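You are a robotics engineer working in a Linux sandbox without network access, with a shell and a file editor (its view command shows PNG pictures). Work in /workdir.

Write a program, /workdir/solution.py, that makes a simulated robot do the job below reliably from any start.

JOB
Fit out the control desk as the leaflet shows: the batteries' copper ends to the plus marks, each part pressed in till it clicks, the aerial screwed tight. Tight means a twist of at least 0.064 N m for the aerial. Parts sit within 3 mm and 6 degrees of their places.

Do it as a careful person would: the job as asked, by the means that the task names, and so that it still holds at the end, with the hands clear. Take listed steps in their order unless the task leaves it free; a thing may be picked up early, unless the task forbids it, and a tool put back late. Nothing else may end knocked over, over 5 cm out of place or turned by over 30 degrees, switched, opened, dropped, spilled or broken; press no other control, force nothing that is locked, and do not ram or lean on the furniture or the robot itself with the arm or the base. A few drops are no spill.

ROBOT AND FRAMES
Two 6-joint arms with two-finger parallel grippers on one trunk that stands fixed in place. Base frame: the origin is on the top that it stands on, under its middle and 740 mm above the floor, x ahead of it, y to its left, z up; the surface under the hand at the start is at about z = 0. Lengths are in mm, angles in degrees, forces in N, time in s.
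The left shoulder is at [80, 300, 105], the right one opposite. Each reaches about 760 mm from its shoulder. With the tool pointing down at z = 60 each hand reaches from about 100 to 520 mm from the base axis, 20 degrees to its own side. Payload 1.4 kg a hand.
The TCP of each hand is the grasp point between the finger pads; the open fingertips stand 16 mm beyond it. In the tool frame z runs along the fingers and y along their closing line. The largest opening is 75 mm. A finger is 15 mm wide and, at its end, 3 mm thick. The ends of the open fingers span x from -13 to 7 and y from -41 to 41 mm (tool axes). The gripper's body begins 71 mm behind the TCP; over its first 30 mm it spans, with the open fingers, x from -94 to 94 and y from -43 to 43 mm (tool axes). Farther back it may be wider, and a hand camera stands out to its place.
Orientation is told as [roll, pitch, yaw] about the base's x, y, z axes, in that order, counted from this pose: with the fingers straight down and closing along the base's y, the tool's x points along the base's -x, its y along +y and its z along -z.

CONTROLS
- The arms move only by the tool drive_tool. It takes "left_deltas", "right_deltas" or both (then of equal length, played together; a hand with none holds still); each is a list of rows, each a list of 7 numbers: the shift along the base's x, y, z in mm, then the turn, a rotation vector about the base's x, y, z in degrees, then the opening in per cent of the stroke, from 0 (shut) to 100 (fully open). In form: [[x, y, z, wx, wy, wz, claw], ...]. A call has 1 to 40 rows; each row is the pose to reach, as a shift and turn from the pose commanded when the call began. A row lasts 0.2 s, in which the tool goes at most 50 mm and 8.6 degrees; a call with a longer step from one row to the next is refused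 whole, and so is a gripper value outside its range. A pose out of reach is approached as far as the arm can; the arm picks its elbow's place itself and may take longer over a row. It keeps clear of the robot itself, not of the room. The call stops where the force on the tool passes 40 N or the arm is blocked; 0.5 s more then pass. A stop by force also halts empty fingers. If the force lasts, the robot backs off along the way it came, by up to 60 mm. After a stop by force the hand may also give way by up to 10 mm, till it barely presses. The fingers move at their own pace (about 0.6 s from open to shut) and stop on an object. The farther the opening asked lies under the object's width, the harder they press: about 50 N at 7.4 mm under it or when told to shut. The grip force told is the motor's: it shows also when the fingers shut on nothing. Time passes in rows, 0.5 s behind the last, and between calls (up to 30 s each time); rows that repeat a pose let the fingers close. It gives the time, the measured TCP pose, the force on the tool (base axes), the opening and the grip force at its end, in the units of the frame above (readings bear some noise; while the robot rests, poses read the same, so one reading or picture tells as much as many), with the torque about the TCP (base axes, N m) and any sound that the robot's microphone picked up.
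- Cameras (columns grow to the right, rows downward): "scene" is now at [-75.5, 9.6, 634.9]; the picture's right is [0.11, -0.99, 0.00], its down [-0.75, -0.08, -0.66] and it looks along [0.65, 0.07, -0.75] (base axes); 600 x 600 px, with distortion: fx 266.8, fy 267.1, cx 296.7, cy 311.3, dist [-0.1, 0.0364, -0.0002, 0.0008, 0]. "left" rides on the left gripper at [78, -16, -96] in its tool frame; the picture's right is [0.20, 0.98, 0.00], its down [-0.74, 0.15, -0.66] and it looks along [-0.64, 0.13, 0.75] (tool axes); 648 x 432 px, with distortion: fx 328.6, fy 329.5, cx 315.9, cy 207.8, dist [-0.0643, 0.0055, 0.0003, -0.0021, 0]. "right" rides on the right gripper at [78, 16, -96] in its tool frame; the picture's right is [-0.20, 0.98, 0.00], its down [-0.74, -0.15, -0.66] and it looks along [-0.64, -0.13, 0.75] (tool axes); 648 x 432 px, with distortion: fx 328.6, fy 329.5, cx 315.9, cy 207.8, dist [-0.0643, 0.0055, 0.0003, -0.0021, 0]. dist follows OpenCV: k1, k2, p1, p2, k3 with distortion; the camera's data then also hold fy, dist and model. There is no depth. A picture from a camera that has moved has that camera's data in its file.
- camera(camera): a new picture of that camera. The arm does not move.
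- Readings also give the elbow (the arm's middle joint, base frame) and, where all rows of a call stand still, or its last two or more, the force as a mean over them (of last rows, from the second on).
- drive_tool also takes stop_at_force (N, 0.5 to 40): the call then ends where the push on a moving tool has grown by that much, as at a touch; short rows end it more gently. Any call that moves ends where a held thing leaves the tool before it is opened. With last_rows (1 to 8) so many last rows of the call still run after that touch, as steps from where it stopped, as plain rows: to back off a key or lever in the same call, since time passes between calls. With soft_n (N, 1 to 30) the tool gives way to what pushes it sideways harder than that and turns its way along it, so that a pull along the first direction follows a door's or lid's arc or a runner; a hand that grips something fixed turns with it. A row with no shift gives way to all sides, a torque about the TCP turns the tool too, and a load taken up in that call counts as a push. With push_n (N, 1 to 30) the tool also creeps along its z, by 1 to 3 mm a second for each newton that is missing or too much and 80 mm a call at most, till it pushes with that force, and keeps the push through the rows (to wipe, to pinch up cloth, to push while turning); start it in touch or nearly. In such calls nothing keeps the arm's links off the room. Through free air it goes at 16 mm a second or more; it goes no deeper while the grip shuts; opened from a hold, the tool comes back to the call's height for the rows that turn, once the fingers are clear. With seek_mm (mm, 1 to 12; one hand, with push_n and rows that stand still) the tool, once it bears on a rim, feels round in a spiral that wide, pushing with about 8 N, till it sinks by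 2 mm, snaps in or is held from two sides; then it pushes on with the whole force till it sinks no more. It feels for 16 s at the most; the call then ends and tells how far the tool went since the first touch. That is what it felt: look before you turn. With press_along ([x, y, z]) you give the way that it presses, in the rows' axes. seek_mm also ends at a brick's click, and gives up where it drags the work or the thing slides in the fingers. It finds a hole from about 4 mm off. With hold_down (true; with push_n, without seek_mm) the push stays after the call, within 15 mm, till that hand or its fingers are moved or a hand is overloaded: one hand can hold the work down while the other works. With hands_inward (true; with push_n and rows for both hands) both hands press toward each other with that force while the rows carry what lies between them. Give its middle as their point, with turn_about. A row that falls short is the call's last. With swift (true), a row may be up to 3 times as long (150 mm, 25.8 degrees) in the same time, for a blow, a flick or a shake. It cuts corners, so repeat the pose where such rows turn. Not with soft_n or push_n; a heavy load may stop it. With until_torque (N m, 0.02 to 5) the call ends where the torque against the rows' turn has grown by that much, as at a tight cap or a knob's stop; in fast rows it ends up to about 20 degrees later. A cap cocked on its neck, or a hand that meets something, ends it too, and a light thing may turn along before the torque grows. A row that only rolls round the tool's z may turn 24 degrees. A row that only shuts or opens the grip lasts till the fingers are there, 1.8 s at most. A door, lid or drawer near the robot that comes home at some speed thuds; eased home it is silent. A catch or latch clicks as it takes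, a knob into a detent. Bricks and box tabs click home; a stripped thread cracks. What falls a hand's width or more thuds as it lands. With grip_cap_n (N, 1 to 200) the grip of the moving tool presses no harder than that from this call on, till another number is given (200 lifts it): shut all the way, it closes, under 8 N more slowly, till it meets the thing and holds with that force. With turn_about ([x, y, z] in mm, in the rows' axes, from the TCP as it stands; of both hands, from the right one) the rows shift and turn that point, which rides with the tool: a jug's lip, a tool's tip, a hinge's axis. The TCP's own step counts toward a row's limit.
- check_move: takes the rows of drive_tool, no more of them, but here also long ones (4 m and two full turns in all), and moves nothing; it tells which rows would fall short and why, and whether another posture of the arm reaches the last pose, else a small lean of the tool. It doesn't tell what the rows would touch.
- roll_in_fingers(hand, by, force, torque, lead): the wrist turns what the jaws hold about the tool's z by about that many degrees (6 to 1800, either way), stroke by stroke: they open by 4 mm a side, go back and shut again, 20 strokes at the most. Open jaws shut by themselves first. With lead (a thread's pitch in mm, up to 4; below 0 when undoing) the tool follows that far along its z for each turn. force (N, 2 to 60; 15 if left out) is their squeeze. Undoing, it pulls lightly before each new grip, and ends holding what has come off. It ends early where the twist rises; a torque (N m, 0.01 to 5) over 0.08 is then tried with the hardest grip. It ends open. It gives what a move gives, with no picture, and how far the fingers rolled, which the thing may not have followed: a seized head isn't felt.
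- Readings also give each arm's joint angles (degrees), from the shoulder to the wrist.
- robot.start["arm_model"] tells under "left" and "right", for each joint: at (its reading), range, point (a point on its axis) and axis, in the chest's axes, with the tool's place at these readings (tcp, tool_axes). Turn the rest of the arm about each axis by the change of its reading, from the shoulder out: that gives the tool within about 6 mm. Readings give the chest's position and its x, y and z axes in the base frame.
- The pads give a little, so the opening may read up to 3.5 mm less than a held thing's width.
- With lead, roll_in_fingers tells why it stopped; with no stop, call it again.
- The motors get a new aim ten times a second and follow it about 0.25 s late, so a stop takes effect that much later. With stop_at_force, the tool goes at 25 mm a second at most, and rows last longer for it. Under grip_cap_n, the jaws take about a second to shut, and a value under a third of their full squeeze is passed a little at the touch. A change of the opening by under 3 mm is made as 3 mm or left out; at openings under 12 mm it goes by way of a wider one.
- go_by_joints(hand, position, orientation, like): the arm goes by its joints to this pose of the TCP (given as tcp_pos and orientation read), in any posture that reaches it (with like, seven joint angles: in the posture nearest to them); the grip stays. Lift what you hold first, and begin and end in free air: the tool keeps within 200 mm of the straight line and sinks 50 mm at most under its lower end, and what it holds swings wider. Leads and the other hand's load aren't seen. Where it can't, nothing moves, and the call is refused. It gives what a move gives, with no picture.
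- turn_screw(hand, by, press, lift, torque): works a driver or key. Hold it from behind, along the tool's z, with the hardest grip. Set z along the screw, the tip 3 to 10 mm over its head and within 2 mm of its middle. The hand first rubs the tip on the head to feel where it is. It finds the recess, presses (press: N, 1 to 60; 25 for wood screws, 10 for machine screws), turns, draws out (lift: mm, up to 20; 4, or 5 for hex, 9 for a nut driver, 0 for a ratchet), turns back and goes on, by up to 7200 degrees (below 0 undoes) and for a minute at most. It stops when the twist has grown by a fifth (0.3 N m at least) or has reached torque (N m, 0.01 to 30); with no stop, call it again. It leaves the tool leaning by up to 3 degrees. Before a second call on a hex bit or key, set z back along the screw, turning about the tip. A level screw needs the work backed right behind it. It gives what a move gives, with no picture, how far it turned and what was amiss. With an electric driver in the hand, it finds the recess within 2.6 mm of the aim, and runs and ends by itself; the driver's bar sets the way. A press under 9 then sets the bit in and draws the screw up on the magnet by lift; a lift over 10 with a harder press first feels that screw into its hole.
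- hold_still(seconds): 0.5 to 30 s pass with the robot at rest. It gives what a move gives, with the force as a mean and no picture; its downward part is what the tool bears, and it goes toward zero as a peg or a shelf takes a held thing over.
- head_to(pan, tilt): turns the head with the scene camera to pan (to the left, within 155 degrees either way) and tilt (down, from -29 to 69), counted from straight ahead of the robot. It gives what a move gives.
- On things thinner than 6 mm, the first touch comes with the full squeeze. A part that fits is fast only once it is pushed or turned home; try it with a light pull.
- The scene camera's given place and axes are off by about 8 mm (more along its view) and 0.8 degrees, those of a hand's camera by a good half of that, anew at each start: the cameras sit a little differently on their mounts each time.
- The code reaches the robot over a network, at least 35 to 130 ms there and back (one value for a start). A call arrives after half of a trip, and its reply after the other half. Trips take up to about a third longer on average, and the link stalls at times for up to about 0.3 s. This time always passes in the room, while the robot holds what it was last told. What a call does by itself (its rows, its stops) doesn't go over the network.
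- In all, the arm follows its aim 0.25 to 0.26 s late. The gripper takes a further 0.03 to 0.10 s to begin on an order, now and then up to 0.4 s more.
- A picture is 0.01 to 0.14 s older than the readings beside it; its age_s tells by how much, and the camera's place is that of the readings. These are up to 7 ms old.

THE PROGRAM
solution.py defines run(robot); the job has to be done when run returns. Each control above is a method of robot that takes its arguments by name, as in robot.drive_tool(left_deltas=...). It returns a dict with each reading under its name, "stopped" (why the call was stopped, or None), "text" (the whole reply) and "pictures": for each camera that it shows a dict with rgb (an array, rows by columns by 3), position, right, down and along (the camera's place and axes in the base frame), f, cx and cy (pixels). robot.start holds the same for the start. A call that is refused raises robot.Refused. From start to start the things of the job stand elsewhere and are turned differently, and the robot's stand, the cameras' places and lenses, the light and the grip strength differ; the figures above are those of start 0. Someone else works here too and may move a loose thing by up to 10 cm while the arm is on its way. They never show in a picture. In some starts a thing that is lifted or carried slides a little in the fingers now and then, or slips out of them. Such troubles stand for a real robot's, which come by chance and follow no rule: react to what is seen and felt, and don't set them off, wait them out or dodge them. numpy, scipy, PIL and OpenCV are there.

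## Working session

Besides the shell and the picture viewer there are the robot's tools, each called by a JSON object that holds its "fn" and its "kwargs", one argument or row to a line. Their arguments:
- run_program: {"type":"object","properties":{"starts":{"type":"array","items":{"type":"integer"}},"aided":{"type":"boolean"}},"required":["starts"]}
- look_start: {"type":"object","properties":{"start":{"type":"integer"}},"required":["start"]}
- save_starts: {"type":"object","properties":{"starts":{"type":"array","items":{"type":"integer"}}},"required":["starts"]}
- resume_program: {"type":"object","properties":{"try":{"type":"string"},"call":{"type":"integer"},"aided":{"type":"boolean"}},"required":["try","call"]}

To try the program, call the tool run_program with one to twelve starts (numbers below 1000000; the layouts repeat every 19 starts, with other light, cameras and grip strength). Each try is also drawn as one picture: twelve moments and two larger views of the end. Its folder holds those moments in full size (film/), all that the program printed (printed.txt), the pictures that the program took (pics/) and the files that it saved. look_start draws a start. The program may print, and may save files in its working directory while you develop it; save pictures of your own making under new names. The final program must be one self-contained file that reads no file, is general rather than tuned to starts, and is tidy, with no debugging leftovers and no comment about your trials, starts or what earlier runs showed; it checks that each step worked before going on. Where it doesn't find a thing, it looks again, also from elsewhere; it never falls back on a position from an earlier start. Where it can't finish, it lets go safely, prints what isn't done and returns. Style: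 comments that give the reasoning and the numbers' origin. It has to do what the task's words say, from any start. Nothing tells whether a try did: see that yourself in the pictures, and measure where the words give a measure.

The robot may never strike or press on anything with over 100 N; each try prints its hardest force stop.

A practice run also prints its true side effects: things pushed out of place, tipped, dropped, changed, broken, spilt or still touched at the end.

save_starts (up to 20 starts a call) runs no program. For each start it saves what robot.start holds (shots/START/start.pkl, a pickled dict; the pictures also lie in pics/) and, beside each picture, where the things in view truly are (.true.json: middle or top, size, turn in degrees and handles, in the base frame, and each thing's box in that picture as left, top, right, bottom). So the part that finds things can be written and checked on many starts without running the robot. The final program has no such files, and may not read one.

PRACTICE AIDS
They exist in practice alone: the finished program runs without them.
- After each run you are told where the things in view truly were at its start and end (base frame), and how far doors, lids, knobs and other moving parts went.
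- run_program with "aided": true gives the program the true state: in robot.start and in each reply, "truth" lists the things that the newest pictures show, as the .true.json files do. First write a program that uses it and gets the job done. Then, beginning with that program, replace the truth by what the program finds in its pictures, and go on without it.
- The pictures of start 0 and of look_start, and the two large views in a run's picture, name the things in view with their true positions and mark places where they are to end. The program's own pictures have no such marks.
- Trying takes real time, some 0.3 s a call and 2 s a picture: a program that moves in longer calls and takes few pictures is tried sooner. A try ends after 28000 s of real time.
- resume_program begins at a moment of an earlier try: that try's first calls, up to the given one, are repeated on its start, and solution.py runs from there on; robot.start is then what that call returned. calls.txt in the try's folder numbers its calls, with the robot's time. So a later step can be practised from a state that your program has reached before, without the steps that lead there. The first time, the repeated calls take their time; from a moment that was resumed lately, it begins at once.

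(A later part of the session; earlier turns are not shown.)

```bash
cd /workdir && cat src/47_parts.py src/48_finding.py
```

```text
# ---------------------------------------------------------------------------
# The parts. Each has its own frame, with z up as it sits on the desk. Outlines were
# fitted to hand-camera pictures from several sides; they are true to about 0.2 mm.
# ---------------------------------------------------------------------------

STILL = np.eye(4)
PAD_X = -1.0  # the middle of the pads near the tips


def grasp(point, yaw, tilt, reach):
    """The tool's pose on a part, closing on point; the tips end reach beyond it."""
    return shift(*point) @ rot_z(yaw) @ rot_y(tilt) @ TOOL_DOWN @ shift(-PAD_X, 0, reach - TIP)


def grasps(points, yaws, tilts, reaches, width):
    return [(grasp(*choice), width) for choice in itertools.product(points, yaws, tilts, reaches)]


def spread_out(points, spacing):
    """Some of the points, such that none of the others is farther than spacing from one."""
    chosen, distance = [], norm(points - points.mean(0)) + spacing
    while distance.max() > spacing:
        chosen.append(points[distance.argmax()])
        distance = np.minimum(distance, norm(points - chosen[-1])) if len(chosen) > 1 else norm(points - chosen[0])
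    return np.array(chosen)


class Kind:
    """What is known of one kind of part.

    solids: the first has the colour that is looked for first. bulk: its boxes, for keeping clear.
    rests: the ways it can lie on level ground, the usual ones first.
    twins: turns that leave it the same for gripping and fitting.
    holds: (tool pose, width) of its grasps.
    """

    def __init__(self, name, count, solids, bulk, rests, twins, holds, creases=False):
        self.name, self.count, self.bulk, self.twins = name, count, bulk, np.array(twins)
        self.shape, self.mark = Shape(solids, creases), solids[0]
        self.middle = (self.shape.corners.min(0) + self.shape.corners.max(0)) / 2
        self.rests = [rest @ shift(*-self.middle) for rest in rests]
        self.rests = [shift(z=-apply(rest, self.shape.corners)[:, 2].min()) @ rest for rest in self.rests]
        self.holds, self.widths = (np.array(column) for column in zip(*holds))
        self.skin = spread_out(np.concatenate([solid.samples[:, 0] for solid in solids]), 7.0)
        self.fill = [(solid.colour, spread_out(0.7 * solid.samples[:, 0] + 0.3 * solid.corners.mean(0), 5.0))
                     for solid in solids]


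def lying(solid):
    return Solid(apply(rot_y(90), solid.corners), solid.colour)


ALL_ROUND = rot_z(np.arange(0, 360, 20))
SQUARE = (0, 90, 180, 270)
SLANTS = (0, 15, -15, 30, -30, 45, -45, 55, -55)

BATTERY = Kind(
    "battery", 4,
    [lying(lathed([(7.9, 6.8), (23.2, 6.8), (23.7, 6.3)], "copper")), lying(lathed([(-25, 6.3), (-24.5, 6.8), (7.9, 6.8)], "dark"))],
    [drum(rot_y(90), 7, (-25, 25))], [STILL], rot_x([0, 8, -8, 16, -16]),
    grasps([(0, 0, 0)], (0, 180), (0, 12, -12, 24, -24), (4.0,), 14.0)
    + grasps([(0, 0, 0)], (90, 270), (0, 20, -20, 40, -40), (3.0,), 50.0))  # by its ends, out of tight places
COVER = Kind(
    "battery cover", 1,
    [block((-62, 62), (-42, 42), (6.2, 9), "slate"), block((-21.7, 21.7), (-6.5, 6.5), (9, 21.8), "slate")],
    [box(STILL, (-62, 62), (-42, 42), (0, 9)), box(STILL, (-22, 22), (-6.5, 6.5), (9, 22))], [STILL], rot_z([0, 180]),
    grasps([(0, 0, 17)], (0, 180), (0, 12, -12, 24, -24), (4.5,), 13.0), creases=True)
COVER.rests = [STILL]  # it stands on a lip that isn't part of its outline
RADIO = Kind(
    "radio module", 1,
    [chamfered((-21.6, 21.6), (-10.6, 10.6), (0, 34), 2.2, "blue"), chamfered((-15, -9), (5, 15.1), (0, 34), 2.0, "blue")],
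    [box(STILL, (-21.6, 21.6), (-10.6, 10.6), (0, 34)), box(STILL, (-15, -9), (10, 15.1), (0, 34))],
    [STILL, rot_x(90), rot_y(-8.4) @ rot_x(-90), rot_y(90), rot_y(-90), rot_x(180)], [STILL],
    grasps([(0, 0, 25)], (90, 270), SLANTS, (6.0,), 43.2)
    + grasps([(6, 0, 26)], (0,), SLANTS[:3], (8.0,), 21.2) + grasps([(11, 0, 26)], (180,), SLANTS[:3], (8.0,), 21.2),
    creases=True)
KNOB = Kind(
    "trim knob", 1,
    [lathed([(3, 11.8), (16.6, 11.8), (19, 10.7)], "green"), lathed([(0, 13.1), (2.4, 13.1), (4, 11.8)], "green")],
    [drum(STILL, 12, (0, 19))], [STILL, rot_x(95), rot_x(180)], ALL_ROUND,
    grasps([(0, 0, 12)], (0,), SLANTS, (6.0,), 23.6))
PLUG = Kind(
    "arming plug", 1,
    [lathed([(17, 6.5), (30, 6.5)], "red"), lathed([(28, 6.5), (30.2, 8.8), (34.6, 8.8), (36, 7.7)], "red"),
     lathed([(14, 7.8), (17, 7.8), (18.5, 6.5)], "red"), lathed([(0, 3), (1, 3.9), (14, 3.9)], "gold")],
    [drum(STILL, 8.8, (14, 36)), drum(STILL, 4, (0, 14))], [shift(z=1), rot_x(93), rot_x(180)], ALL_ROUND,
    grasps([(0, 0, 29)], (0,), SLANTS[:5], (12.0,), 17.6) + grasps([(0, 0, 31)], (0,), (45, -45, 55, -55, 70, -70, 90, -90), (4.0,), 17.6))
JOYSTICK = Kind(
    "joystick module", 2,
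    [lathed([(44.2, 4), (46.2, 7.9), (53.5, 7.9), (56, 5.4)], "orange"), chamfered((-15.6, 15.6), (-15.6, 15.6), (0, 24.5), 1.5, "dark"),
     lathed([(24.5, 11), (28.5, 8.3), (31, 3.5)], "dark")],
    [box(STILL, (-15.6, 15.6), (-15.6, 15.6), (0, 24.5)), drum(STILL, 8, (24.5, 56))], [STILL, rot_x(90)], rot_z(SQUARE),
    grasps([(0, 0, 21)], (0,), SLANTS[:3], (4.5,), 31.2) + grasps([(0, 0, 14)], (0,), (*SLANTS[3:], 70, -70, 90, -90), (7.0,), 31.2))
AERIAL = Kind(
    "aerial", 1,
    [lathed([(0, 8.8), (12, 8.8)], "gold"), lathed([(12, 6.8), (28.6, 6.8), (34, 4.9)], "dark"),
     lathed([(28.6, 5), (88.5, 3.7), (91.5, 2)], "dark")],
    [drum(STILL, 9, (0, 29)), drum(STILL, 5, (29, 92))], [STILL, rot_x(86)], ALL_ROUND,
    grasps([(0, 0, 46)], (0,), (0,), (12.0,), 9.8) + grasps([(0, 0, 24)], (0,), (40, -40, 50, -50, 70, -70, 90, -90), (4.0,), 13.6))
KINDS = (BATTERY, COVER, RADIO, KNOB, PLUG, JOYSTICK, AERIAL)  # in the leaflet's order


# ---------------------------------------------------------------------------
# Finding a loose part: blobs of its colour, then guesses at how it lies, then edge fits
# ---------------------------------------------------------------------------


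def ground_height(board, points):
    on_board = (abs(apply(inverse(board), points.reshape(-1, 3))[:, :2]) < BOARD_HALF).all(1)
    return BOARD_TOP * on_board.reshape(points.shape[:-1])


def come_to_rest(kind, pose, board):
    """Lowers a part that lies level onto the table or the board, or tips it over the board's edge."""
    points = apply(pose, np.concatenate([solid.samples[::2, 0] for solid in kind.shape.solids]))
    middle = apply(pose, [kind.middle])[0]
    lip = apply(kind.rests[0], kind.shape.corners)[:, 2].min()
    tips = [STILL]
    if np.ptp(ground_height(board, points)) > 0:
        tips += [rot_z(way) @ rot_y(angle) @ rot_z(-way) for angle in range(2, 22, 2)
                 for way in heading(pose[:2, 0]) + np.array((0, 180) if kind is BATTERY else SQUARE)]
    tips = shift(*middle) @ np.array(tips) @ shift(*-middle)
    tipped = apply(tips, points)
    lift = (ground_height(board, tipped) + lip - tipped[..., 2]).max(1)
    return shift(z=lift.min()) @ tips[lift.argmin()] @ pose


def colour_match(view, kind, poses):
    """For each pose, how well the picture has the part's colours where they would be."""
    matches = []
    for colour in dict(kind.fill):
        pixels = view.project(apply(poses, np.concatenate([points for own, points in kind.fill if own == colour])))
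        shown = view.shows(pixels)
        matches.append(((view.lookup(view.like(colour), pixels) * shown).sum(-1) + 0.5) / (shown.sum(-1) + 1))
    return np.mean(matches, 0)


def judged(view, kind, found):
    """Adds a score of 0..1 to a fit: edges found and colours met, less where much of the part is hidden."""
    seen = view.sees(apply(found.pose, kind.skin)).mean()
    found.score = found.share * min(1.0, colour_match(view, kind, found.pose) / 0.75) * ramp(seen, 0.1, 0.6)
    found.view = view
    return found


def fit_loose(view, kind, pose, reach=5.0):
    """Fits a part that rests on something. reach: how many mm it may be off."""
    tipped = min(angle_between(pose[2, :3], rest[2, :3]) for rest in kind.rests) > 1.5
    lean = 4.0 if tipped else 1.0
    pixels = max(3.0, reach * view.focal[0] / norm(pose[:3, 3] - view.eye))
    return judged(view, kind, fit(kind.shape, pose, [view], [10, 10, 2.5, lean, lean, 15], (pixels, pixels / 2 + 1, 2.5, 2)))


def blobs(view, kind, height):
    """Rays toward the patches of the part's colour that have about the right size."""
    mask = (view.like(kind.mark.colour) > 0.45) & (view.blocked == 0)
    mask = cv2.morphologyEx(mask.astype(np.uint8), cv2.MORPH_CLOSE, np.ones((5, 5), np.uint8))
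    _, _, stats, centres = cv2.connectedComponentsWithStats(mask)
    areas, centres = stats[1:, cv2.CC_STAT_AREA], centres[1:]
    if not len(areas):
        return np.zeros((0, 3))
    spots = view.on_plane(centres, height)
    full = np.prod(np.sort(np.ptp(kind.mark.corners, axis=0))[1:]) * (view.focal[0] / norm(spots - view.eye)) ** 2
    likely = (areas > np.maximum(0.12 * full, 6)) & (areas < 3.5 * full) & (norm(spots - view.eye) < 900) & view.sees(spots)
    return unit(spots - view.eye)[likely]


def guesses(view, kind, ray, rest, ground):
    """The two likeliest turns of a part that lies so, with its mark on the ray."""
    poses = shift(z=ground) @ rot_z(np.arange(0, 360, 10)) @ rest
    marks = apply(poses, [kind.mark.corners.mean(0)])[:, 0]
    poses[:, :3, 3] += view.eye + ray * (marks[:, 2:] - view.eye[2]) / ray[2] - marks
    match = colour_match(view, kind, poses)
    peaks = np.flatnonzero((match >= np.roll(match, 1)) & (match >= np.roll(match, -1)) & (match > 0.45))
    return poses[peaks[np.argsort(-match[peaks])][:4 if kind is RADIO else 1]]


def find_loose(view, kind, board, wanted):
    """Fits for the parts of this kind that lie on the board or the table, at places for which wanted() holds."""
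    if kind is COVER:
        return find_cover(view, board, wanted)
    found = []
    for ray in blobs(view, kind, 20.0):
        spot = view.eye + ray * (20.0 - view.eye[2]) / ray[2]
        if not wanted(spot):
            continue
        fits = []
        for order, rest in enumerate(kind.rests):
            for pose in guesses(view, kind, ray, rest, ground_height(board, spot)):
                rested = come_to_rest(kind, pose, board)
                fits.append(fit_loose(view, kind, shift(*ray * (rested - pose)[2, 3] / ray[2] * [1, 1, 0]) @ rested))
                fits[-1].score *= 1.0 if order < 2 else 0.9  # the odd ways only come of a fall
        found += sorted(fits, key=lambda f: -f.score)[:1]
    return found


def find_cover(view, board, wanted):
    """The cover is nearly the mat's colour, so its guesses come from its outline."""
    rim = Edges.rectangle((0, 0, 9), (62, 42), "any", 12.0)
    plate = np.c_[(*grid((-45, -15, 15, 45), (-28, 28)), np.full(8, 9))]
    x, y = grid(np.arange(40, 560, 6.0), np.arange(-520, 520, 6.0))
    spots = np.c_[x, y, np.full(len(x), BOARD_TOP)]
    spots = spots[view.sees(spots + 20 * UP) & wanted(spots) & (norm(spots - view.eye) < 520)]
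    slate = cv2.blur(view.like("slate"), (9, 9))
    spots = spots[view.lookup(slate, view.project(spots + 15 * UP)) > 0.25]
    if not len(spots):
        return []
    field, starts = edge_field(view, 2.0), []
    for turn in rot_z(np.arange(0, 180, 5)):
        points = apply(turn, rim.points) + spots[:, None]
        pixels = view.project(points)
        along = unit(view.project(points + apply(turn, rim.along)) - pixels)
        scores = edge_scores(view, field, pixels, along[..., ::-1] * [1, -1])
        scores *= view.lookup(slate, view.project(apply(turn, plate) + spots[:, None])).mean(1) + 0.3
        starts.append((scores.max(), shift(*spots[scores.argmax()]) @ turn))
    starts.sort(key=lambda start: -start[0])
    fits = [fit_loose(view, COVER, rested, 7.0) for _, pose in starts[:3] for rested in (pose, come_to_rest(COVER, pose, board))]
    return [max(fits, key=lambda f: f.score)]
```

```bash
cd /workdir && cat src/50_space.py src/55_arm.py dev/devtools.py dev/build.py dev/data.py dev/layouts.py dev/mock.py dev/t3.py
```

```text
# ---------------------------------------------------------------------------
# Keeping clear: the arm is a set of spheres (x, y, z, radius), all else is boxes and drums
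# ---------------------------------------------------------------------------

FAR = 40.0  # clearances are only told apart up to here

# One finger, with y counted from its pad: points on its skin near the tip, spheres farther up.
FINGER_SPHERES = np.array(
    [(x, y, z, 0.0) for z, back, thick in ((16, -4.2, 2.7), (7, -12, 4.3), (-2, -19.5, 5.9), (-12, -28, 7.6))
     for x in (FRONT, (FRONT + back) / 2, back) for y in (0, thick)]
    + [(x, r, z, r + 2) for z, back, r in ((-24, -40, 6.5), (-37, -52, 9.0), (-52, -66, 12.0))
       for x in np.linspace(FRONT - r, back + r, 3)])
BODY_SPHERES = np.array(
    [(x, y, -72, 18.0) for x in (-66, -36, -7) for y in (-52, -26, 0, 26, 52)]
    + [(-44, 0, z, 40.0) for z in (-105, -140, -170)] + [(25, 0, -110, 24.0)])


def carried(pose, spheres):
    centres = apply(pose, spheres[:, :3])
    return np.concatenate([centres, np.broadcast_to(spheres[:, 3:], centres.shape[:-1] + (1,))], -1)


def hand_spheres(hand, width):
    fingers = [(FINGER_SPHERES + [0, width / 2, 0, 0]) * [1, side, 1, 1] for side in (-1, 1)]
    return np.concatenate([*fingers, BODY_SPHERES, [(86, -17 * SIDE[hand], -105, 34.0)]])


def link_spheres(hand, q):
    """Spheres along the forearm and the wrist."""
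    _, elbow, pitch, _, _ = link_frames(hand, q)
    forearm = np.array([(x, 0, FOREARM[1], 38.0) for x in np.linspace(60, FOREARM[0], 5)])
    return np.concatenate([carried(elbow, forearm), carried(pitch, np.array([(40, 0, 0, 42.0), (WRIST, 0, 30, 42.0)]))], -2)


def clearance(spheres, boxes):
    """The least distance from a set of spheres, or from each set of a stack, to any of the boxes."""
    flat = spheres.reshape(-1, 4)
    room = np.full(len(flat), FAR)
    x, y, z, radius = np.ascontiguousarray(flat.T)
    for pose, half in boxes:
        middle, extent = pose[:3, 3], abs(pose[:3, :3]) @ half[[0, -2, -1]] + FAR
        near = np.flatnonzero(z - radius < middle[2] + extent[2])
        near = near[np.maximum(abs(x[near] - middle[0]) - extent[0], abs(y[near] - middle[1]) - extent[1]) < radius[near]]
        local = (flat[near, :3] - middle) @ pose[:3, :3]
        beyond = (abs(local) if len(half) == 3 else np.c_[norm(local[:, :2]), abs(local[:, 2])]) - half
        distance = norm(np.maximum(beyond, 0)) + np.minimum(beyond.max(1), 0) - radius[near]
        room[near] = np.minimum(room[near], distance)
    return room.reshape(spheres.shape[:-1]).min(-1)


def arm_boxes(hand, q):
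    """Boxes round an arm that stands still."""
    shoulder, elbow, pitch, yaw, tool = link_frames(hand, q)
    return [box(shoulder, (-45, 45), (-50, 50), (0, UPPER_ARM + 45)), box(elbow, (0, 280), (-45, 45), (-20, 100)),
            box(pitch, (0, 115), (-45, 45), (-45, 70)), box(tool, (-90, 115), (-70, 70), (-170, TIP))]


def own_clearance(hand, q, spheres):
    """The least distance from the hand's spheres to its own arm's base and upper arm."""
    shoulder = link_frames(hand, q)[0]
    local = np.concatenate([apply(inverse(shoulder), spheres[..., :3]), spheres[..., 3:]], -1)
    upper_arm = clearance(local, [box(np.eye(4), (-32, 32), (-36, 36), (-30, UPPER_ARM - 60))])
    return np.minimum(upper_arm, clearance(spheres, base_boxes(hand)))


def base_boxes(hand):
    foot = shift(*BASE[hand])
    return [box(foot, (-40, 40), (-40, 40), (0, 120)), box(foot, (-37, 37), (-100, 100), (0, 10))]


TABLE = box(np.eye(4), (-300, 900), (-900, 900), (-100, 0))
CAMERA_POLE = drum(np.eye(4), 45, (0, 700))


# ---------------------------------------------------------------------------
# Moving one arm. Poses handed to an Arm are true ones; it turns them into readings.
# ---------------------------------------------------------------------------

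ROW_MM, ROW_DEGREES = 42.0, 8.0  # a little under what one row may do


def poses_between(start, end, mm, degrees):
    """Evenly spaced poses on the straight way to end, the last being end."""
    step = gap(start, end)
    count = int(max(1, np.ceil(norm(step[:3]) / mm), np.ceil(norm(step[3:]) / degrees)))
    return [nudged(start, step * (k + 1) / count) for k in range(count)]


def joints_between(hand, start, end):
    """Joint angles on the straight way through joint space, one row apart."""
    probe = forward(hand, np.linspace(start, end, 9))
    turns = np.degrees(Rotation.from_matrix(probe[1:, :3, :3] @ np.swapaxes(probe[:-1, :3, :3], 1, 2)).magnitude())
    rows = 8 * max(norm(np.diff(probe[:, :3, 3], axis=0)).max() / ROW_MM, turns.max() / ROW_DEGREES)
    return np.linspace(start, end, int(np.ceil(max(rows, abs(end - start).max() / 12, 1))) + 1)[1:]


class Arm:
    def __init__(self, robot, hand, calibration):
        self.robot, self.hand, self.calibration = robot, hand, calibration
        self.mount, self.balance = nominal_mount(hand), np.ones(3)
        self.opening = OPEN  # as asked for
        self.sounds = ""
        self.note(robot.start)
        self.aim = self.read  # the commanded pose, which the rows count from

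    def note(self, reply):
        self.read = shift(*reply[self.hand + "_tcp_pos"])
        turn = Rotation.from_euler("xyz", reply[self.hand + "_orientation"], degrees=True)
        self.read[:3, :3] = turn.as_matrix() @ TOOL_DOWN[:3, :3]
        self.q = solve(self.hand, self.read)
        self.width = reply[self.hand + "_gripper_width"]
        self.force = np.array(reply[self.hand + "_wrist_force"])

    @property
    def tool(self):
        return self.calibration.tool(self.hand, self.q)

    def reading_for(self, tool):
        return forward(self.hand, self.calibration.joints(self.hand, tool))

    def play(self, aims, **options):
        """Drives through the aims, one a row. False if the arm was stopped or fell short."""
        while len(aims):
            steps = [gap(self.aim, aim) for aim in aims[:40]]
            # A rotation vector wraps round at half a turn, so a call ends before that.
            count = next((k for k, step in enumerate(steps) if norm(step[3:]) > 170), len(steps))
            rows = [[*map(float, step), 100 * self.opening / OPEN] for step in steps[:count]]
            self.reply = self.robot.drive_tool(**{self.hand + "_deltas": rows}, **options)
            self.note(self.reply)
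            self.aim, aims = aims[count - 1], aims[count:]
            if self.reply["stopped"] or "out of reach" in self.reply["text"]:
                self.aim = self.read
                return False
        return True

    def follow(self, route):
        """Drives along a route of read joint angles."""
        route = [solve(self.hand, self.aim), *route]
        q = np.concatenate([joints_between(self.hand, a, b) for a, b in zip(route, route[1:])])
        return self.play(forward(self.hand, q))

    def straight(self, tool, mm=15.0, **options):
        return self.play(poses_between(self.aim, self.reading_for(tool), mm, 5.0), **options)

    def grip(self, opening):
        self.opening = opening
        return self.play([self.aim])

    def look(self):
        picture = self.robot.camera(camera=self.hand)["pictures"][self.hand]
        view = View(picture, self.tool @ self.mount, self.balance)
        cover_hand(view, self.tool, self.width)
        return view
import pickle as _pickle, time as _time, json as _json
np.set_printoptions(precision=1, suppress=True, linewidth=220)
_LOG = open("dev.txt", "w")
def log(*a):
    print(*[round(float(x), 2) if isinstance(x, (float, np.floating)) else x for x in a], file=_LOG); _LOG.flush()
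_KEEP = open("keep.pkl", "wb")
def keep(tag, **k):
    """dumps records; Views are stored without their pixels (pics/ has them, in order)"""
    def slim(v):
        if isinstance(v, View):
            return dict(n=v.picture.get("n"), cam=v.picture.get("cam"), pose=v.pose, balance=v.balance)
        return v
    _pickle.dump((tag, {a: slim(b) for a, b in k.items()}), _KEEP); _KEEP.flush()
class Spy:
    def __init__(s, robot):
        s.r = robot; s.start = robot.start; s.Refused = robot.Refused; s.n = 0; s.pics = 0; s.truth = list(robot.start.get("truth", [])); s.t = 0
    def __getattr__(s, name):
        def call(**k):
            r = getattr(s.r, name)(**k); s.n += 1
            if "truth" in r: s.truth = r["truth"]
            if name == "camera":
                s.pics += 1; r["pictures"][k["camera"]].update(n=s.pics, cam=k["camera"]); log(f"  #{s.n} pic {s.pics} {k['camera']}"); return r
            h = k.get("hand") or ("left" if "left_deltas" in k else "right" if "right_deltas" in k else s.__dict__.get("h", "left")); s.h = h
            extra = [l for l in r["text"].split("\n") if not l.startswith(("left_", "right_", "time", "chest", "head", "left joints", "right joints")) and l.strip()]
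            s.t = r.get("time", s.t)
            log(f"  #{s.n} {name[:5]} {h[0]}", *[f"{len(b)}r {np.round(b[-1], 1)}" if "deltas" in a else f"{a}={b}" for a, b in k.items() if a != "hand"], "t", r.get("time"),
                *[np.array(r[h + "_" + a]) for a in ("tcp_pos", "orientation", "wrist_force", "gripper_width")] if "time" in r else [], *(["!!"] + extra if extra else []))
            return r
        return call
"""build.py [--final] [extra files]: concatenates src/*.py (+ extras) into solution.py; without args writes dev/lib.py only"""
import sys,glob,re
args=sys.argv[1:]
final='--final' in args
src=''.join(open(f).read() for f in sorted(glob.glob('/workdir/src/*.py')))
open('/workdir/dev/lib.py','w').write(src)
if final:
    src=''.join(l for l in src.splitlines(True) if '#DEV' not in l)
    open('/workdir/solution.py','w').write(src)
elif args:
    open('/workdir/solution.py','w').write(src+'\n\n'+open('/workdir/dev/devtools.py').read()+''.join('\n\n'+open(f).read() for f in args if f!='-'))
import sys,pickle,glob,json,os
sys.path.insert(0,'/workdir/dev')
from lib import *
np.set_printoptions(precision=1,suppress=True,linewidth=220)
def picfiles(run): return [f for f in sorted(glob.glob(f'/workdir/runs/{run}/pics/*.png'),key=lambda f:int(os.path.basename(f).split('_')[0])) if not os.path.basename(f).startswith('000')]
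def loadpic(f):
    j=json.load(open(f[:-4]+'.json'));j['rgb']=cv2.imread(f)[...,::-1].copy()
    if 'f' not in j: print(list(j))
    return j
def records(run,tags=None):
    F=picfiles(run);out=[]
    with open(f'/workdir/runs/{run}/keep.pkl','rb') as fh:
        while True:
            try: tag,k=pickle.load(fh)
            except EOFError: break
            if tags and tag not in tags: continue
            for a,b in list(k.items()):
                if isinstance(b,dict) and 'cam' in b and b['n']:
                    k[a]=View(loadpic(F[b['n']-1]),b['pose'],b['balance']);k[a].file=F[b['n']-1];k[a].n=b['n']
            out.append((tag,k))
    return out
def crop(view,point,half=60,scale=4,overlay=None,label=None):
    c=view.project(np.array([point],float))[0];x0,y0=np.round(c-half).astype(int)
    M=np.array([[scale,0,-x0*scale+(scale-1)/2],[0,scale,-y0*scale+(scale-1)/2]],float)
    im=cv2.warpAffine(view.picture['rgb'][...,::-1],M,(int(2*half*scale),)*2,flags=cv2.INTER_CUBIC)
    for px,col in overlay or []:
        for p in px@M[:,:2].T+M[:,2]: cv2.circle(im,tuple(int(round(v*4)) for v in p),4,col,-1,cv2.LINE_AA,2)
    im=im[::-1,::-1].copy()
    if label: cv2.putText(im,label,(3,14),0,0.45,(0,255,255),1,cv2.LINE_AA)
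    return im
def sheet(ims,cols,out='/workdir/v/a.png'):
    ims=list(ims)
    while len(ims)%cols: ims.append(ims[0]*0)
    cv2.imwrite(out,np.vstack([np.hstack(ims[i:i+cols]) for i in range(0,len(ims),cols)]))
import json,glob,numpy as np
def layout(s):
    out=[]
    for f in sorted(glob.glob(f'/workdir/shots/{s}/pics/*.true.json')):
        for t in json.load(open(f))['things']:
            if not any(o['name']==t['name'] and o['centre']==t['centre'] for o in out): out.append(t)
    return out
import sys,pickle,runpy,os
sys.path.insert(0,'/workdir/dev')
import numpy as np
from lib import *
from layouts import layout
class M:
    class Refused(Exception): pass
    def __init__(s,n):
        s.start=pickle.load(open(f'/workdir/shots/{n}/start.pkl','rb'));s.start['truth']=layout(n);s.now=dict(s.start,text='');s.now.pop('pictures')
    def drive_tool(s,**k):
        for h in SIDE:
            if h+'_deltas' in k:
                rows=np.array(k[h+'_deltas']);assert len(rows)<=40
                T=shift(*s.now[h+'_tcp_pos']);T[:3,:3]=Rotation.from_euler('xyz',s.now[h+'_orientation'],degrees=True).as_matrix()@TOOL_DOWN[:3,:3]
                P=T
                for r in rows:
                    N=nudged(T,r[:6]);a,b=apart(P,N);assert a<50 and b<8.6,(a,b);P=N
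                    assert joint_room(solve(h,N))>-0.5,solve(h,N)
                s.now[h+'_tcp_pos']=list(P[:3,3]);s.now[h+'_orientation']=list(Rotation.from_matrix(P[:3,:3]@TOOL_DOWN[:3,:3]).as_euler('xyz',degrees=True));s.now[h+'_gripper_width']=rows[-1,6]*.75
                s.now['time']+=0.5+0.2*len(rows)
        return dict(s.now)
    def camera(s,camera): return dict(pictures={camera:dict(s.start['pictures'][camera])},text='',stopped=None)
    def __getattr__(s,n): return lambda **k: dict(s.now)
os.chdir('/tmp'); G=runpy.run_path('/workdir/solution.py');G['Calibration'].learn=lambda *a:0
G['run'](M(int(sys.argv[1])))
from data import *
from layouts import *
import time
for i in range(19):
    s=pickle.load(open(f'../shots/{i}/start.pkl','rb'));t0=time.time()
    L={t['name']:t for t in layout(i)};d=L['control desk']
    p=s['pictures']['scene'];v=View(p,None,neutralising(p['rgb']))
    g,sc=desk_from_above(v);t1=time.time();b,bs=board_from_above(v);t2=time.time();l=leaflet_from_above(v,b.pose)
    B=shift(*L['radio board']['centre'][:2],9)@rot_z(L['radio board']['yaw']+90);t=L['control desk leaflet'];F=shift(*t['centre'][:2],0)@rot_z(t['yaw']+90)@shift(-96.5)
    print(i,g-[*d['centre'][:2],d['yaw']],round(sc,2),'board',gap(B,b.pose)[[0,1,5]],round(bs,2),round(b.share,2),'leaf',gap(F,l.pose)[[0,1,5]],round(l.share,2),np.diff([t0,t1,t2,time.time()]))
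```

```bash
cd /workdir && cat dev/exp1.py dev/exp2.py dev/plan_view.py dev/mont.py; ls runs shots v
```

```text
def truth_boxes(things):
    out=[TABLE,CAMERA_POLE]
    for t in things:
        if 'size' not in t: 
            c=t['centre']; out.append(box(shift(c[0],c[1],0),(-90,90),(-90,90),(0,t['top_z']))); continue
        c=t['centre'];sx,sy,sz=t['size'];P=shift(c[0],c[1],0)@rot_z(t['yaw'])
        if t['name']=='control desk leaflet':
            out.append(box(P@shift(y=-96)@rot_x(-15),(-215,215),(0,200),(-20,280)));continue
        if t.get('tilt')==90 and t['name']!='battery': sx=sy=max(sx,sz)
        out.append(box(P,(-sx/2,sx/2),(-sy/2,sy/2),t['foot_top_z']))
    return out
def room(arm,q,boxes,width=75):
    s=carried(arm.calibration.tool(arm.hand,q),hand_spheres(arm.hand,width))
    return np.minimum(clearance(np.concatenate([s,link_spheres(arm.hand,q)],-2),boxes),own_clearance(arm.hand,q,s))
def travel(arm,q1,boxes):
    h=arm.hand;q0=arm.q
    def vias(q):
        T=forward(h,q);inw=unit((BASE[h]-T[:3,3])*[1,1,0])
        V=[np.clip(solve(h,shift(*(UP*u+inw*i))@T),JOINT_MIN+5,JOINT_MAX-5) for u,i in((50,0),(100,30),(160,80))]
        return [[]]+[[v] for v in V if np.isfinite(v).all()]
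    best=None
    for a in vias(q0):
        for b in vias(q1):
            r=[q0,*a,*b,q1];Q=np.concatenate([np.linspace(x,y,12) for x,y in zip(r,r[1:])])
            c=room(arm,Q,boxes);cost=sum(len(joints_between(h,x,y)) for x,y in zip(r,r[1:]))+np.sum(np.maximum(0,22-c))*0.5+1000*(c.min()<2)
            if best is None or cost<best[0]: best=(cost,r[1:])
    if best[0]>1000: log('no route');return False
    return arm.follow(best[1])
def setup(robot):
    robot=Spy(robot);s=robot.start;p=s['pictures']['scene']
    cal=Calibration();cal.doubt_desk(15,2,desk_from_above(View(p,None,neutralising(p['rgb'])))[0])
    arms={h:Arm(robot,h,cal) for h in SIDE}
    for h in SIDE: arms[h].mount=find_mount(h,[s['pictures'][h]])[0]
    return robot,cal,arms,s['truth']
def around(arm,point,boxes,back,n,tilts=(-30,0,25),minroom=10):
    yaw,tilt=grid(np.arange(-180,180,15.),tilts)
    T=shift(*point)@rot_z(yaw)@rot_y(-tilt)@TOOL_DOWN@shift(z=-back)
    q=arm.calibration.joints(arm.hand,T);ok=joint_room(q)>5;T,q=T[ok],q[ok]
    if not len(q): return []
    ok=room(arm,q,boxes)>minroom;T,q=T[ok],q[ok]
    if not len(q): return []
    d=unit((T@arm.mount)[:,:3,3]-point);ch=[int(np.argmin(abs(q-arm.q).sum(1)))]
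    while len(ch)<min(n,len(q)): ch.append(int(np.argmin((d@d[ch].T).max(1))))
    out=[ch.pop(0)]
    while ch: k=min(ch,key=lambda k:abs(q[k]-q[out[-1]]).sum());ch.remove(k);out.append(k)
    return q[out]
def calibrate(arm,boxes,n=3):
    cal=arm.calibration
    for i,q in enumerate(around(arm,cal.desk[:3,3],boxes,85,n,(0,15,25),20)):
        travel(arm,q,boxes);v=arm.look()
        f=search_desk(DeskOutline(),v,cal.desk,*((36,7.5) if i==0 else (12,2.5)))
        log('desk',gap(cal.desk,f.pose),f.share,f.count,cal.learn(arm.hand,arm.q,f));keep('desk',view=v,q=arm.q,hand=arm.hand,width=arm.width,fit=f.pose)
PARK=np.array([0,-15,60,80,0,0.])
def run(robot):
    robot,cal,arms,things=setup(robot);boxes=truth_boxes(things)
    L,R=arms['left'],arms['right']
    for arm in(L,R):
        calibrate(arm,boxes);seen=set()
        for t in things:
            if t['name'] in('control desk','radio board','control desk leaflet') or 'size' not in t: continue
            if (t['centre'][1]>0)!=(arm is L) or t['name'] in seen: continue
            seen.add(t['name'])
            for q in around(arm,np.array(t['centre']),boxes,32 if t['name'] not in('aerial','battery cover') else 62,4):
                if travel(arm,q,boxes): keep('part',thing=t,view=arm.look(),q=arm.q,hand=arm.hand,width=arm.width,cal=cal.state)
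        for name,xy in (('stud',AERIAL_STUD),('radio',RADIO_POCKET),('bay',(-28,-18))) if arm is L else (('shaft',TRIM_SHAFT),('key',KEY_HOLE),('stick',STICK_POCKETS[1])):
            for q in around(arm,apply(cal.desk,[(*xy,0)])[0],boxes,45,2,(-30,0,30),6):
                if travel(arm,q,boxes): keep('socket',name=name,view=arm.look(),q=arm.q,hand=arm.hand,width=arm.width,cal=cal.state)
        travel(arm,PARK,boxes)
    keep('end',cal=cal.state,mounts={h:arms[h].mount for h in SIDE})
    print('done',robot.t,robot.pics)
def run(robot):
    robot,cal,arms,things=setup(robot);boxes=truth_boxes(things)
    L,R=arms['left'],arms['right']
    calibrate(L,boxes)
    p=apply(cal.desk,[(-88,15,0)])[0]
    T=shift(*p)@rot_z(-30)@TOOL_DOWN@shift(z=-56)
    travel(L,cal.joints('left',T),boxes);L.grip(0)
    def err(tag): log(tag,'read-aim',gap(L.aim,L.read))
    err('arrive')
    for i in range(3): L.note(robot.hold_still(seconds=0.5));err('hold')
    v=L.look();log('pic-read',gap(L.read,v.told@inverse(nominal_mount('left'))))
    for i in range(3): L.play([L.aim]);err('still')
    L.play([L.aim]*5);err('still5')
    v=L.look();log('pic-read',gap(L.read,v.told@inverse(nominal_mount('left'))))
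    for ax in range(3):
        for d in(0.5,0.5,1,2,-0.5,-0.5,-1,-2):
            a=L.read;L.play([shift(*np.eye(3)[ax]*d)@L.aim]);log('step',ax,d,'moved',gap(a,L.read),'err',gap(L.aim,L.read))
    for d in(1,1,-1,-1):
        a=L.read;L.play([nudged(L.aim,[0,0,0,0,0,d])]);log('turn',d,'moved',gap(a,L.read),'err',gap(L.aim,L.read))
    for i in range(5):
        L.play([shift(z=-2*k)@L.aim for k in(1,2,3)]);err('down6')
    log('tip height',apply(L.tool,[(0,0,TIP)])[0]-p)
    L.play([shift(z=-2*k)@L.aim for k in range(1,13)],stop_at_force=5);log('touch',apply(L.tool,[(0,0,TIP)])[0]-p)
    for i in range(5):
        L.play([shift(z=-2)@L.aim]*3);log('press',apply(L.tool,[(0,0,TIP)])[0]-p,gap(L.aim,L.read),L.force)
    L.straight(shift(*p)@rot_z(-30)@TOOL_DOWN@shift(z=-22));err('up')
    for n in(8,20):
        L.play([L.aim]*8,push_n=n);log('push',n,apply(L.tool,[(0,0,TIP)])[0]-p,gap(L.aim,L.read),L.force)
        L.note(robot.hold_still(seconds=0.5));log('after',apply(L.tool,[(0,0,TIP)])[0]-p,L.force)
        L.aim=L.read;L.straight(shift(*p)@rot_z(-30)@TOOL_DOWN@shift(z=-22));err('up')
    L.play([L.aim]*2,push_n=12,seek_mm=3,press_along=[0,0,-1]);log('seek',apply(L.tool,[(0,0,TIP)])[0]-p,gap(L.aim,L.read),L.force)
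    L.aim=L.read;L.straight(T);L.grip(75);err('up')
    # photograph the right hand
    TL=shift(250,110,190)@rot_z(-75)@rot_y(-45)@TOOL_DOWN
    travel(L,cal.joints('left',TL),boxes)
    for yaw in(0,90,-70):
        travel(R,cal.joints('right',shift(270,-130,115)@rot_z(yaw)@TOOL_DOWN),boxes)
        keep('hand',view=L.look(),q=R.q,hand='left',width=75)
    travel(R,cal.joints('right',shift(270,-130,115)@rot_z(0)@TOOL_DOWN),boxes);R.grip(0);keep('hand',view=L.look(),q=R.q,hand='left',width=0)
    print('done',robot.t)
import sys; sys.path.insert(0,'dev')
from layouts import *
import cv2
ims=[]
for s in range(19):
    im=np.full((300,500,3),255,np.uint8)
    P=lambda p:(int(250-p[1]*0.48),int(292-p[0]*0.48))
    for t in layout(s):
        if 'size' not in t:
            print(s,t); continue
        c=np.array(t['centre']); sx,sy,sz=t['size']; a=np.radians(t.get('yaw',0))
        n=t['name']
        if t.get('tilt')==90:
            sx,sy=sx,sz
        R=np.array([[np.cos(a),-np.sin(a)],[np.sin(a),np.cos(a)]])
        pts=np.array([P(c[:2]+R@[i*sx/2,j*sy/2]) for i,j in((1,1),(1,-1),(-1,-1),(-1,1))])
        col={'battery':(0,100,200),'battery cover':(150,120,90),'radio module':(255,0,0),'trim knob':(0,160,0),'arming plug':(0,0,255),'joystick module':(0,0,0),'aerial':(200,0,200),'control desk':(90,90,90)}.get(n,(200,200,200))
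        cv2.polylines(im,[pts],True,col,1,cv2.LINE_AA)
        if n in('control desk',):
            cv2.line(im,P(c[:2]+R@[-88,44]),P(c[:2]+R@[88,44]),(0,0,255),1); cv2.circle(im,P(c[:2]+R@[-88,44]),3,(200,0,200),-1)
        if n=='battery': cv2.circle(im,P(c[:2]+R@[20,0]),2,col,-1)
        if t.get('tilt',0)>3 and n!='control desk leaflet': cv2.putText(im,str(t['tilt']),(P(c)[0]+8,P(c)[1]),0,0.35,col,1)
    for y in(300,-300): cv2.circle(im,P((60,y)),20,(0,0,0),1)
    cv2.circle(im,P((0,0)),20,(0,0,0),1)
    cv2.putText(im,str(s),(4,18),0,0.6,(0,0,0),2); cv2.rectangle(im,(0,0),(499,299),(0,0,0),1)
    ims.append(im)
ims+= [ims[0]*0]
cv2.imwrite('v/b.png',np.vstack([np.hstack(ims[i:i+4]) for i in range(0,20,4)]))
import sys,cv2,numpy as np,glob,os
# mont.py out cols scale rot files...
out,cols,sc,rot=sys.argv[1],int(sys.argv[2]),float(sys.argv[3]),int(sys.argv[4])
ims=[]
for f in sys.argv[5:]:
    im=cv2.imread(f)
    if rot and im.shape[0]!=im.shape[1]: im=im[::-1,::-1].copy()
    if im.shape[0]==im.shape[1]: im=cv2.resize(im,(648,648))[150:582]
    im=cv2.resize(im,None,fx=sc,fy=sc,interpolation=cv2.INTER_CUBIC if sc>1 else cv2.INTER_AREA)
    cv2.putText(im,os.path.basename(f)[:-4],(4,16),0,0.55,(0,255,255),2); ims.append(im)
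while len(ims)%cols: ims.append(ims[0]*0)
cv2.imwrite(out,np.vstack([np.hstack(ims[i:i+cols]) for i in range(0,len(ims),cols)]))
runs:
002_start1
003_start12
004_start12
005_start12
006_start10
006_start18
006_start25
006_start6
007_start26
007_start6
008_start13
008_start18
008_start6
008_start7

shots:
0
1
10
11
12
13
14
15
16
17
18
2
3
4
5
6
7
8
9

v:
a.png
b.png
```

View /workdir/start0/pics/000_scene.png

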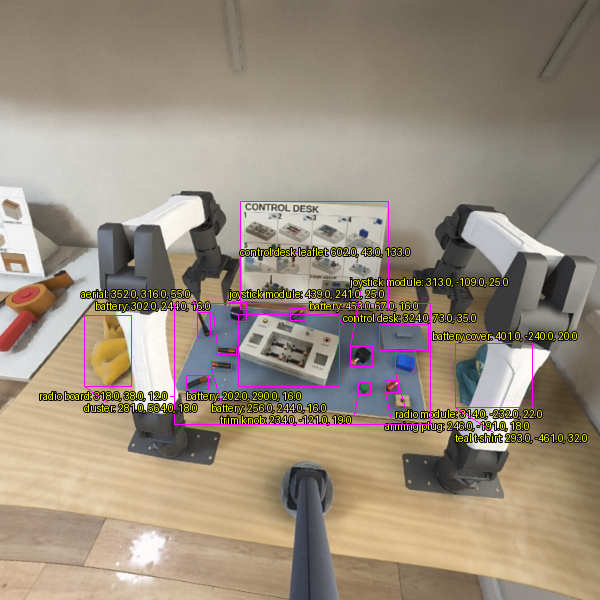

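```bash
cd /workdir && python3 dev/plan_view.py >/dev/null; python3 dev/mont.py v/a.png 3 1 1 $(ls runs/008_start6/pics/*.png | sed -n '4,6p;20,22p'); ls runs/008_start6/pics/*.png | wc -l
```

```text
47
```

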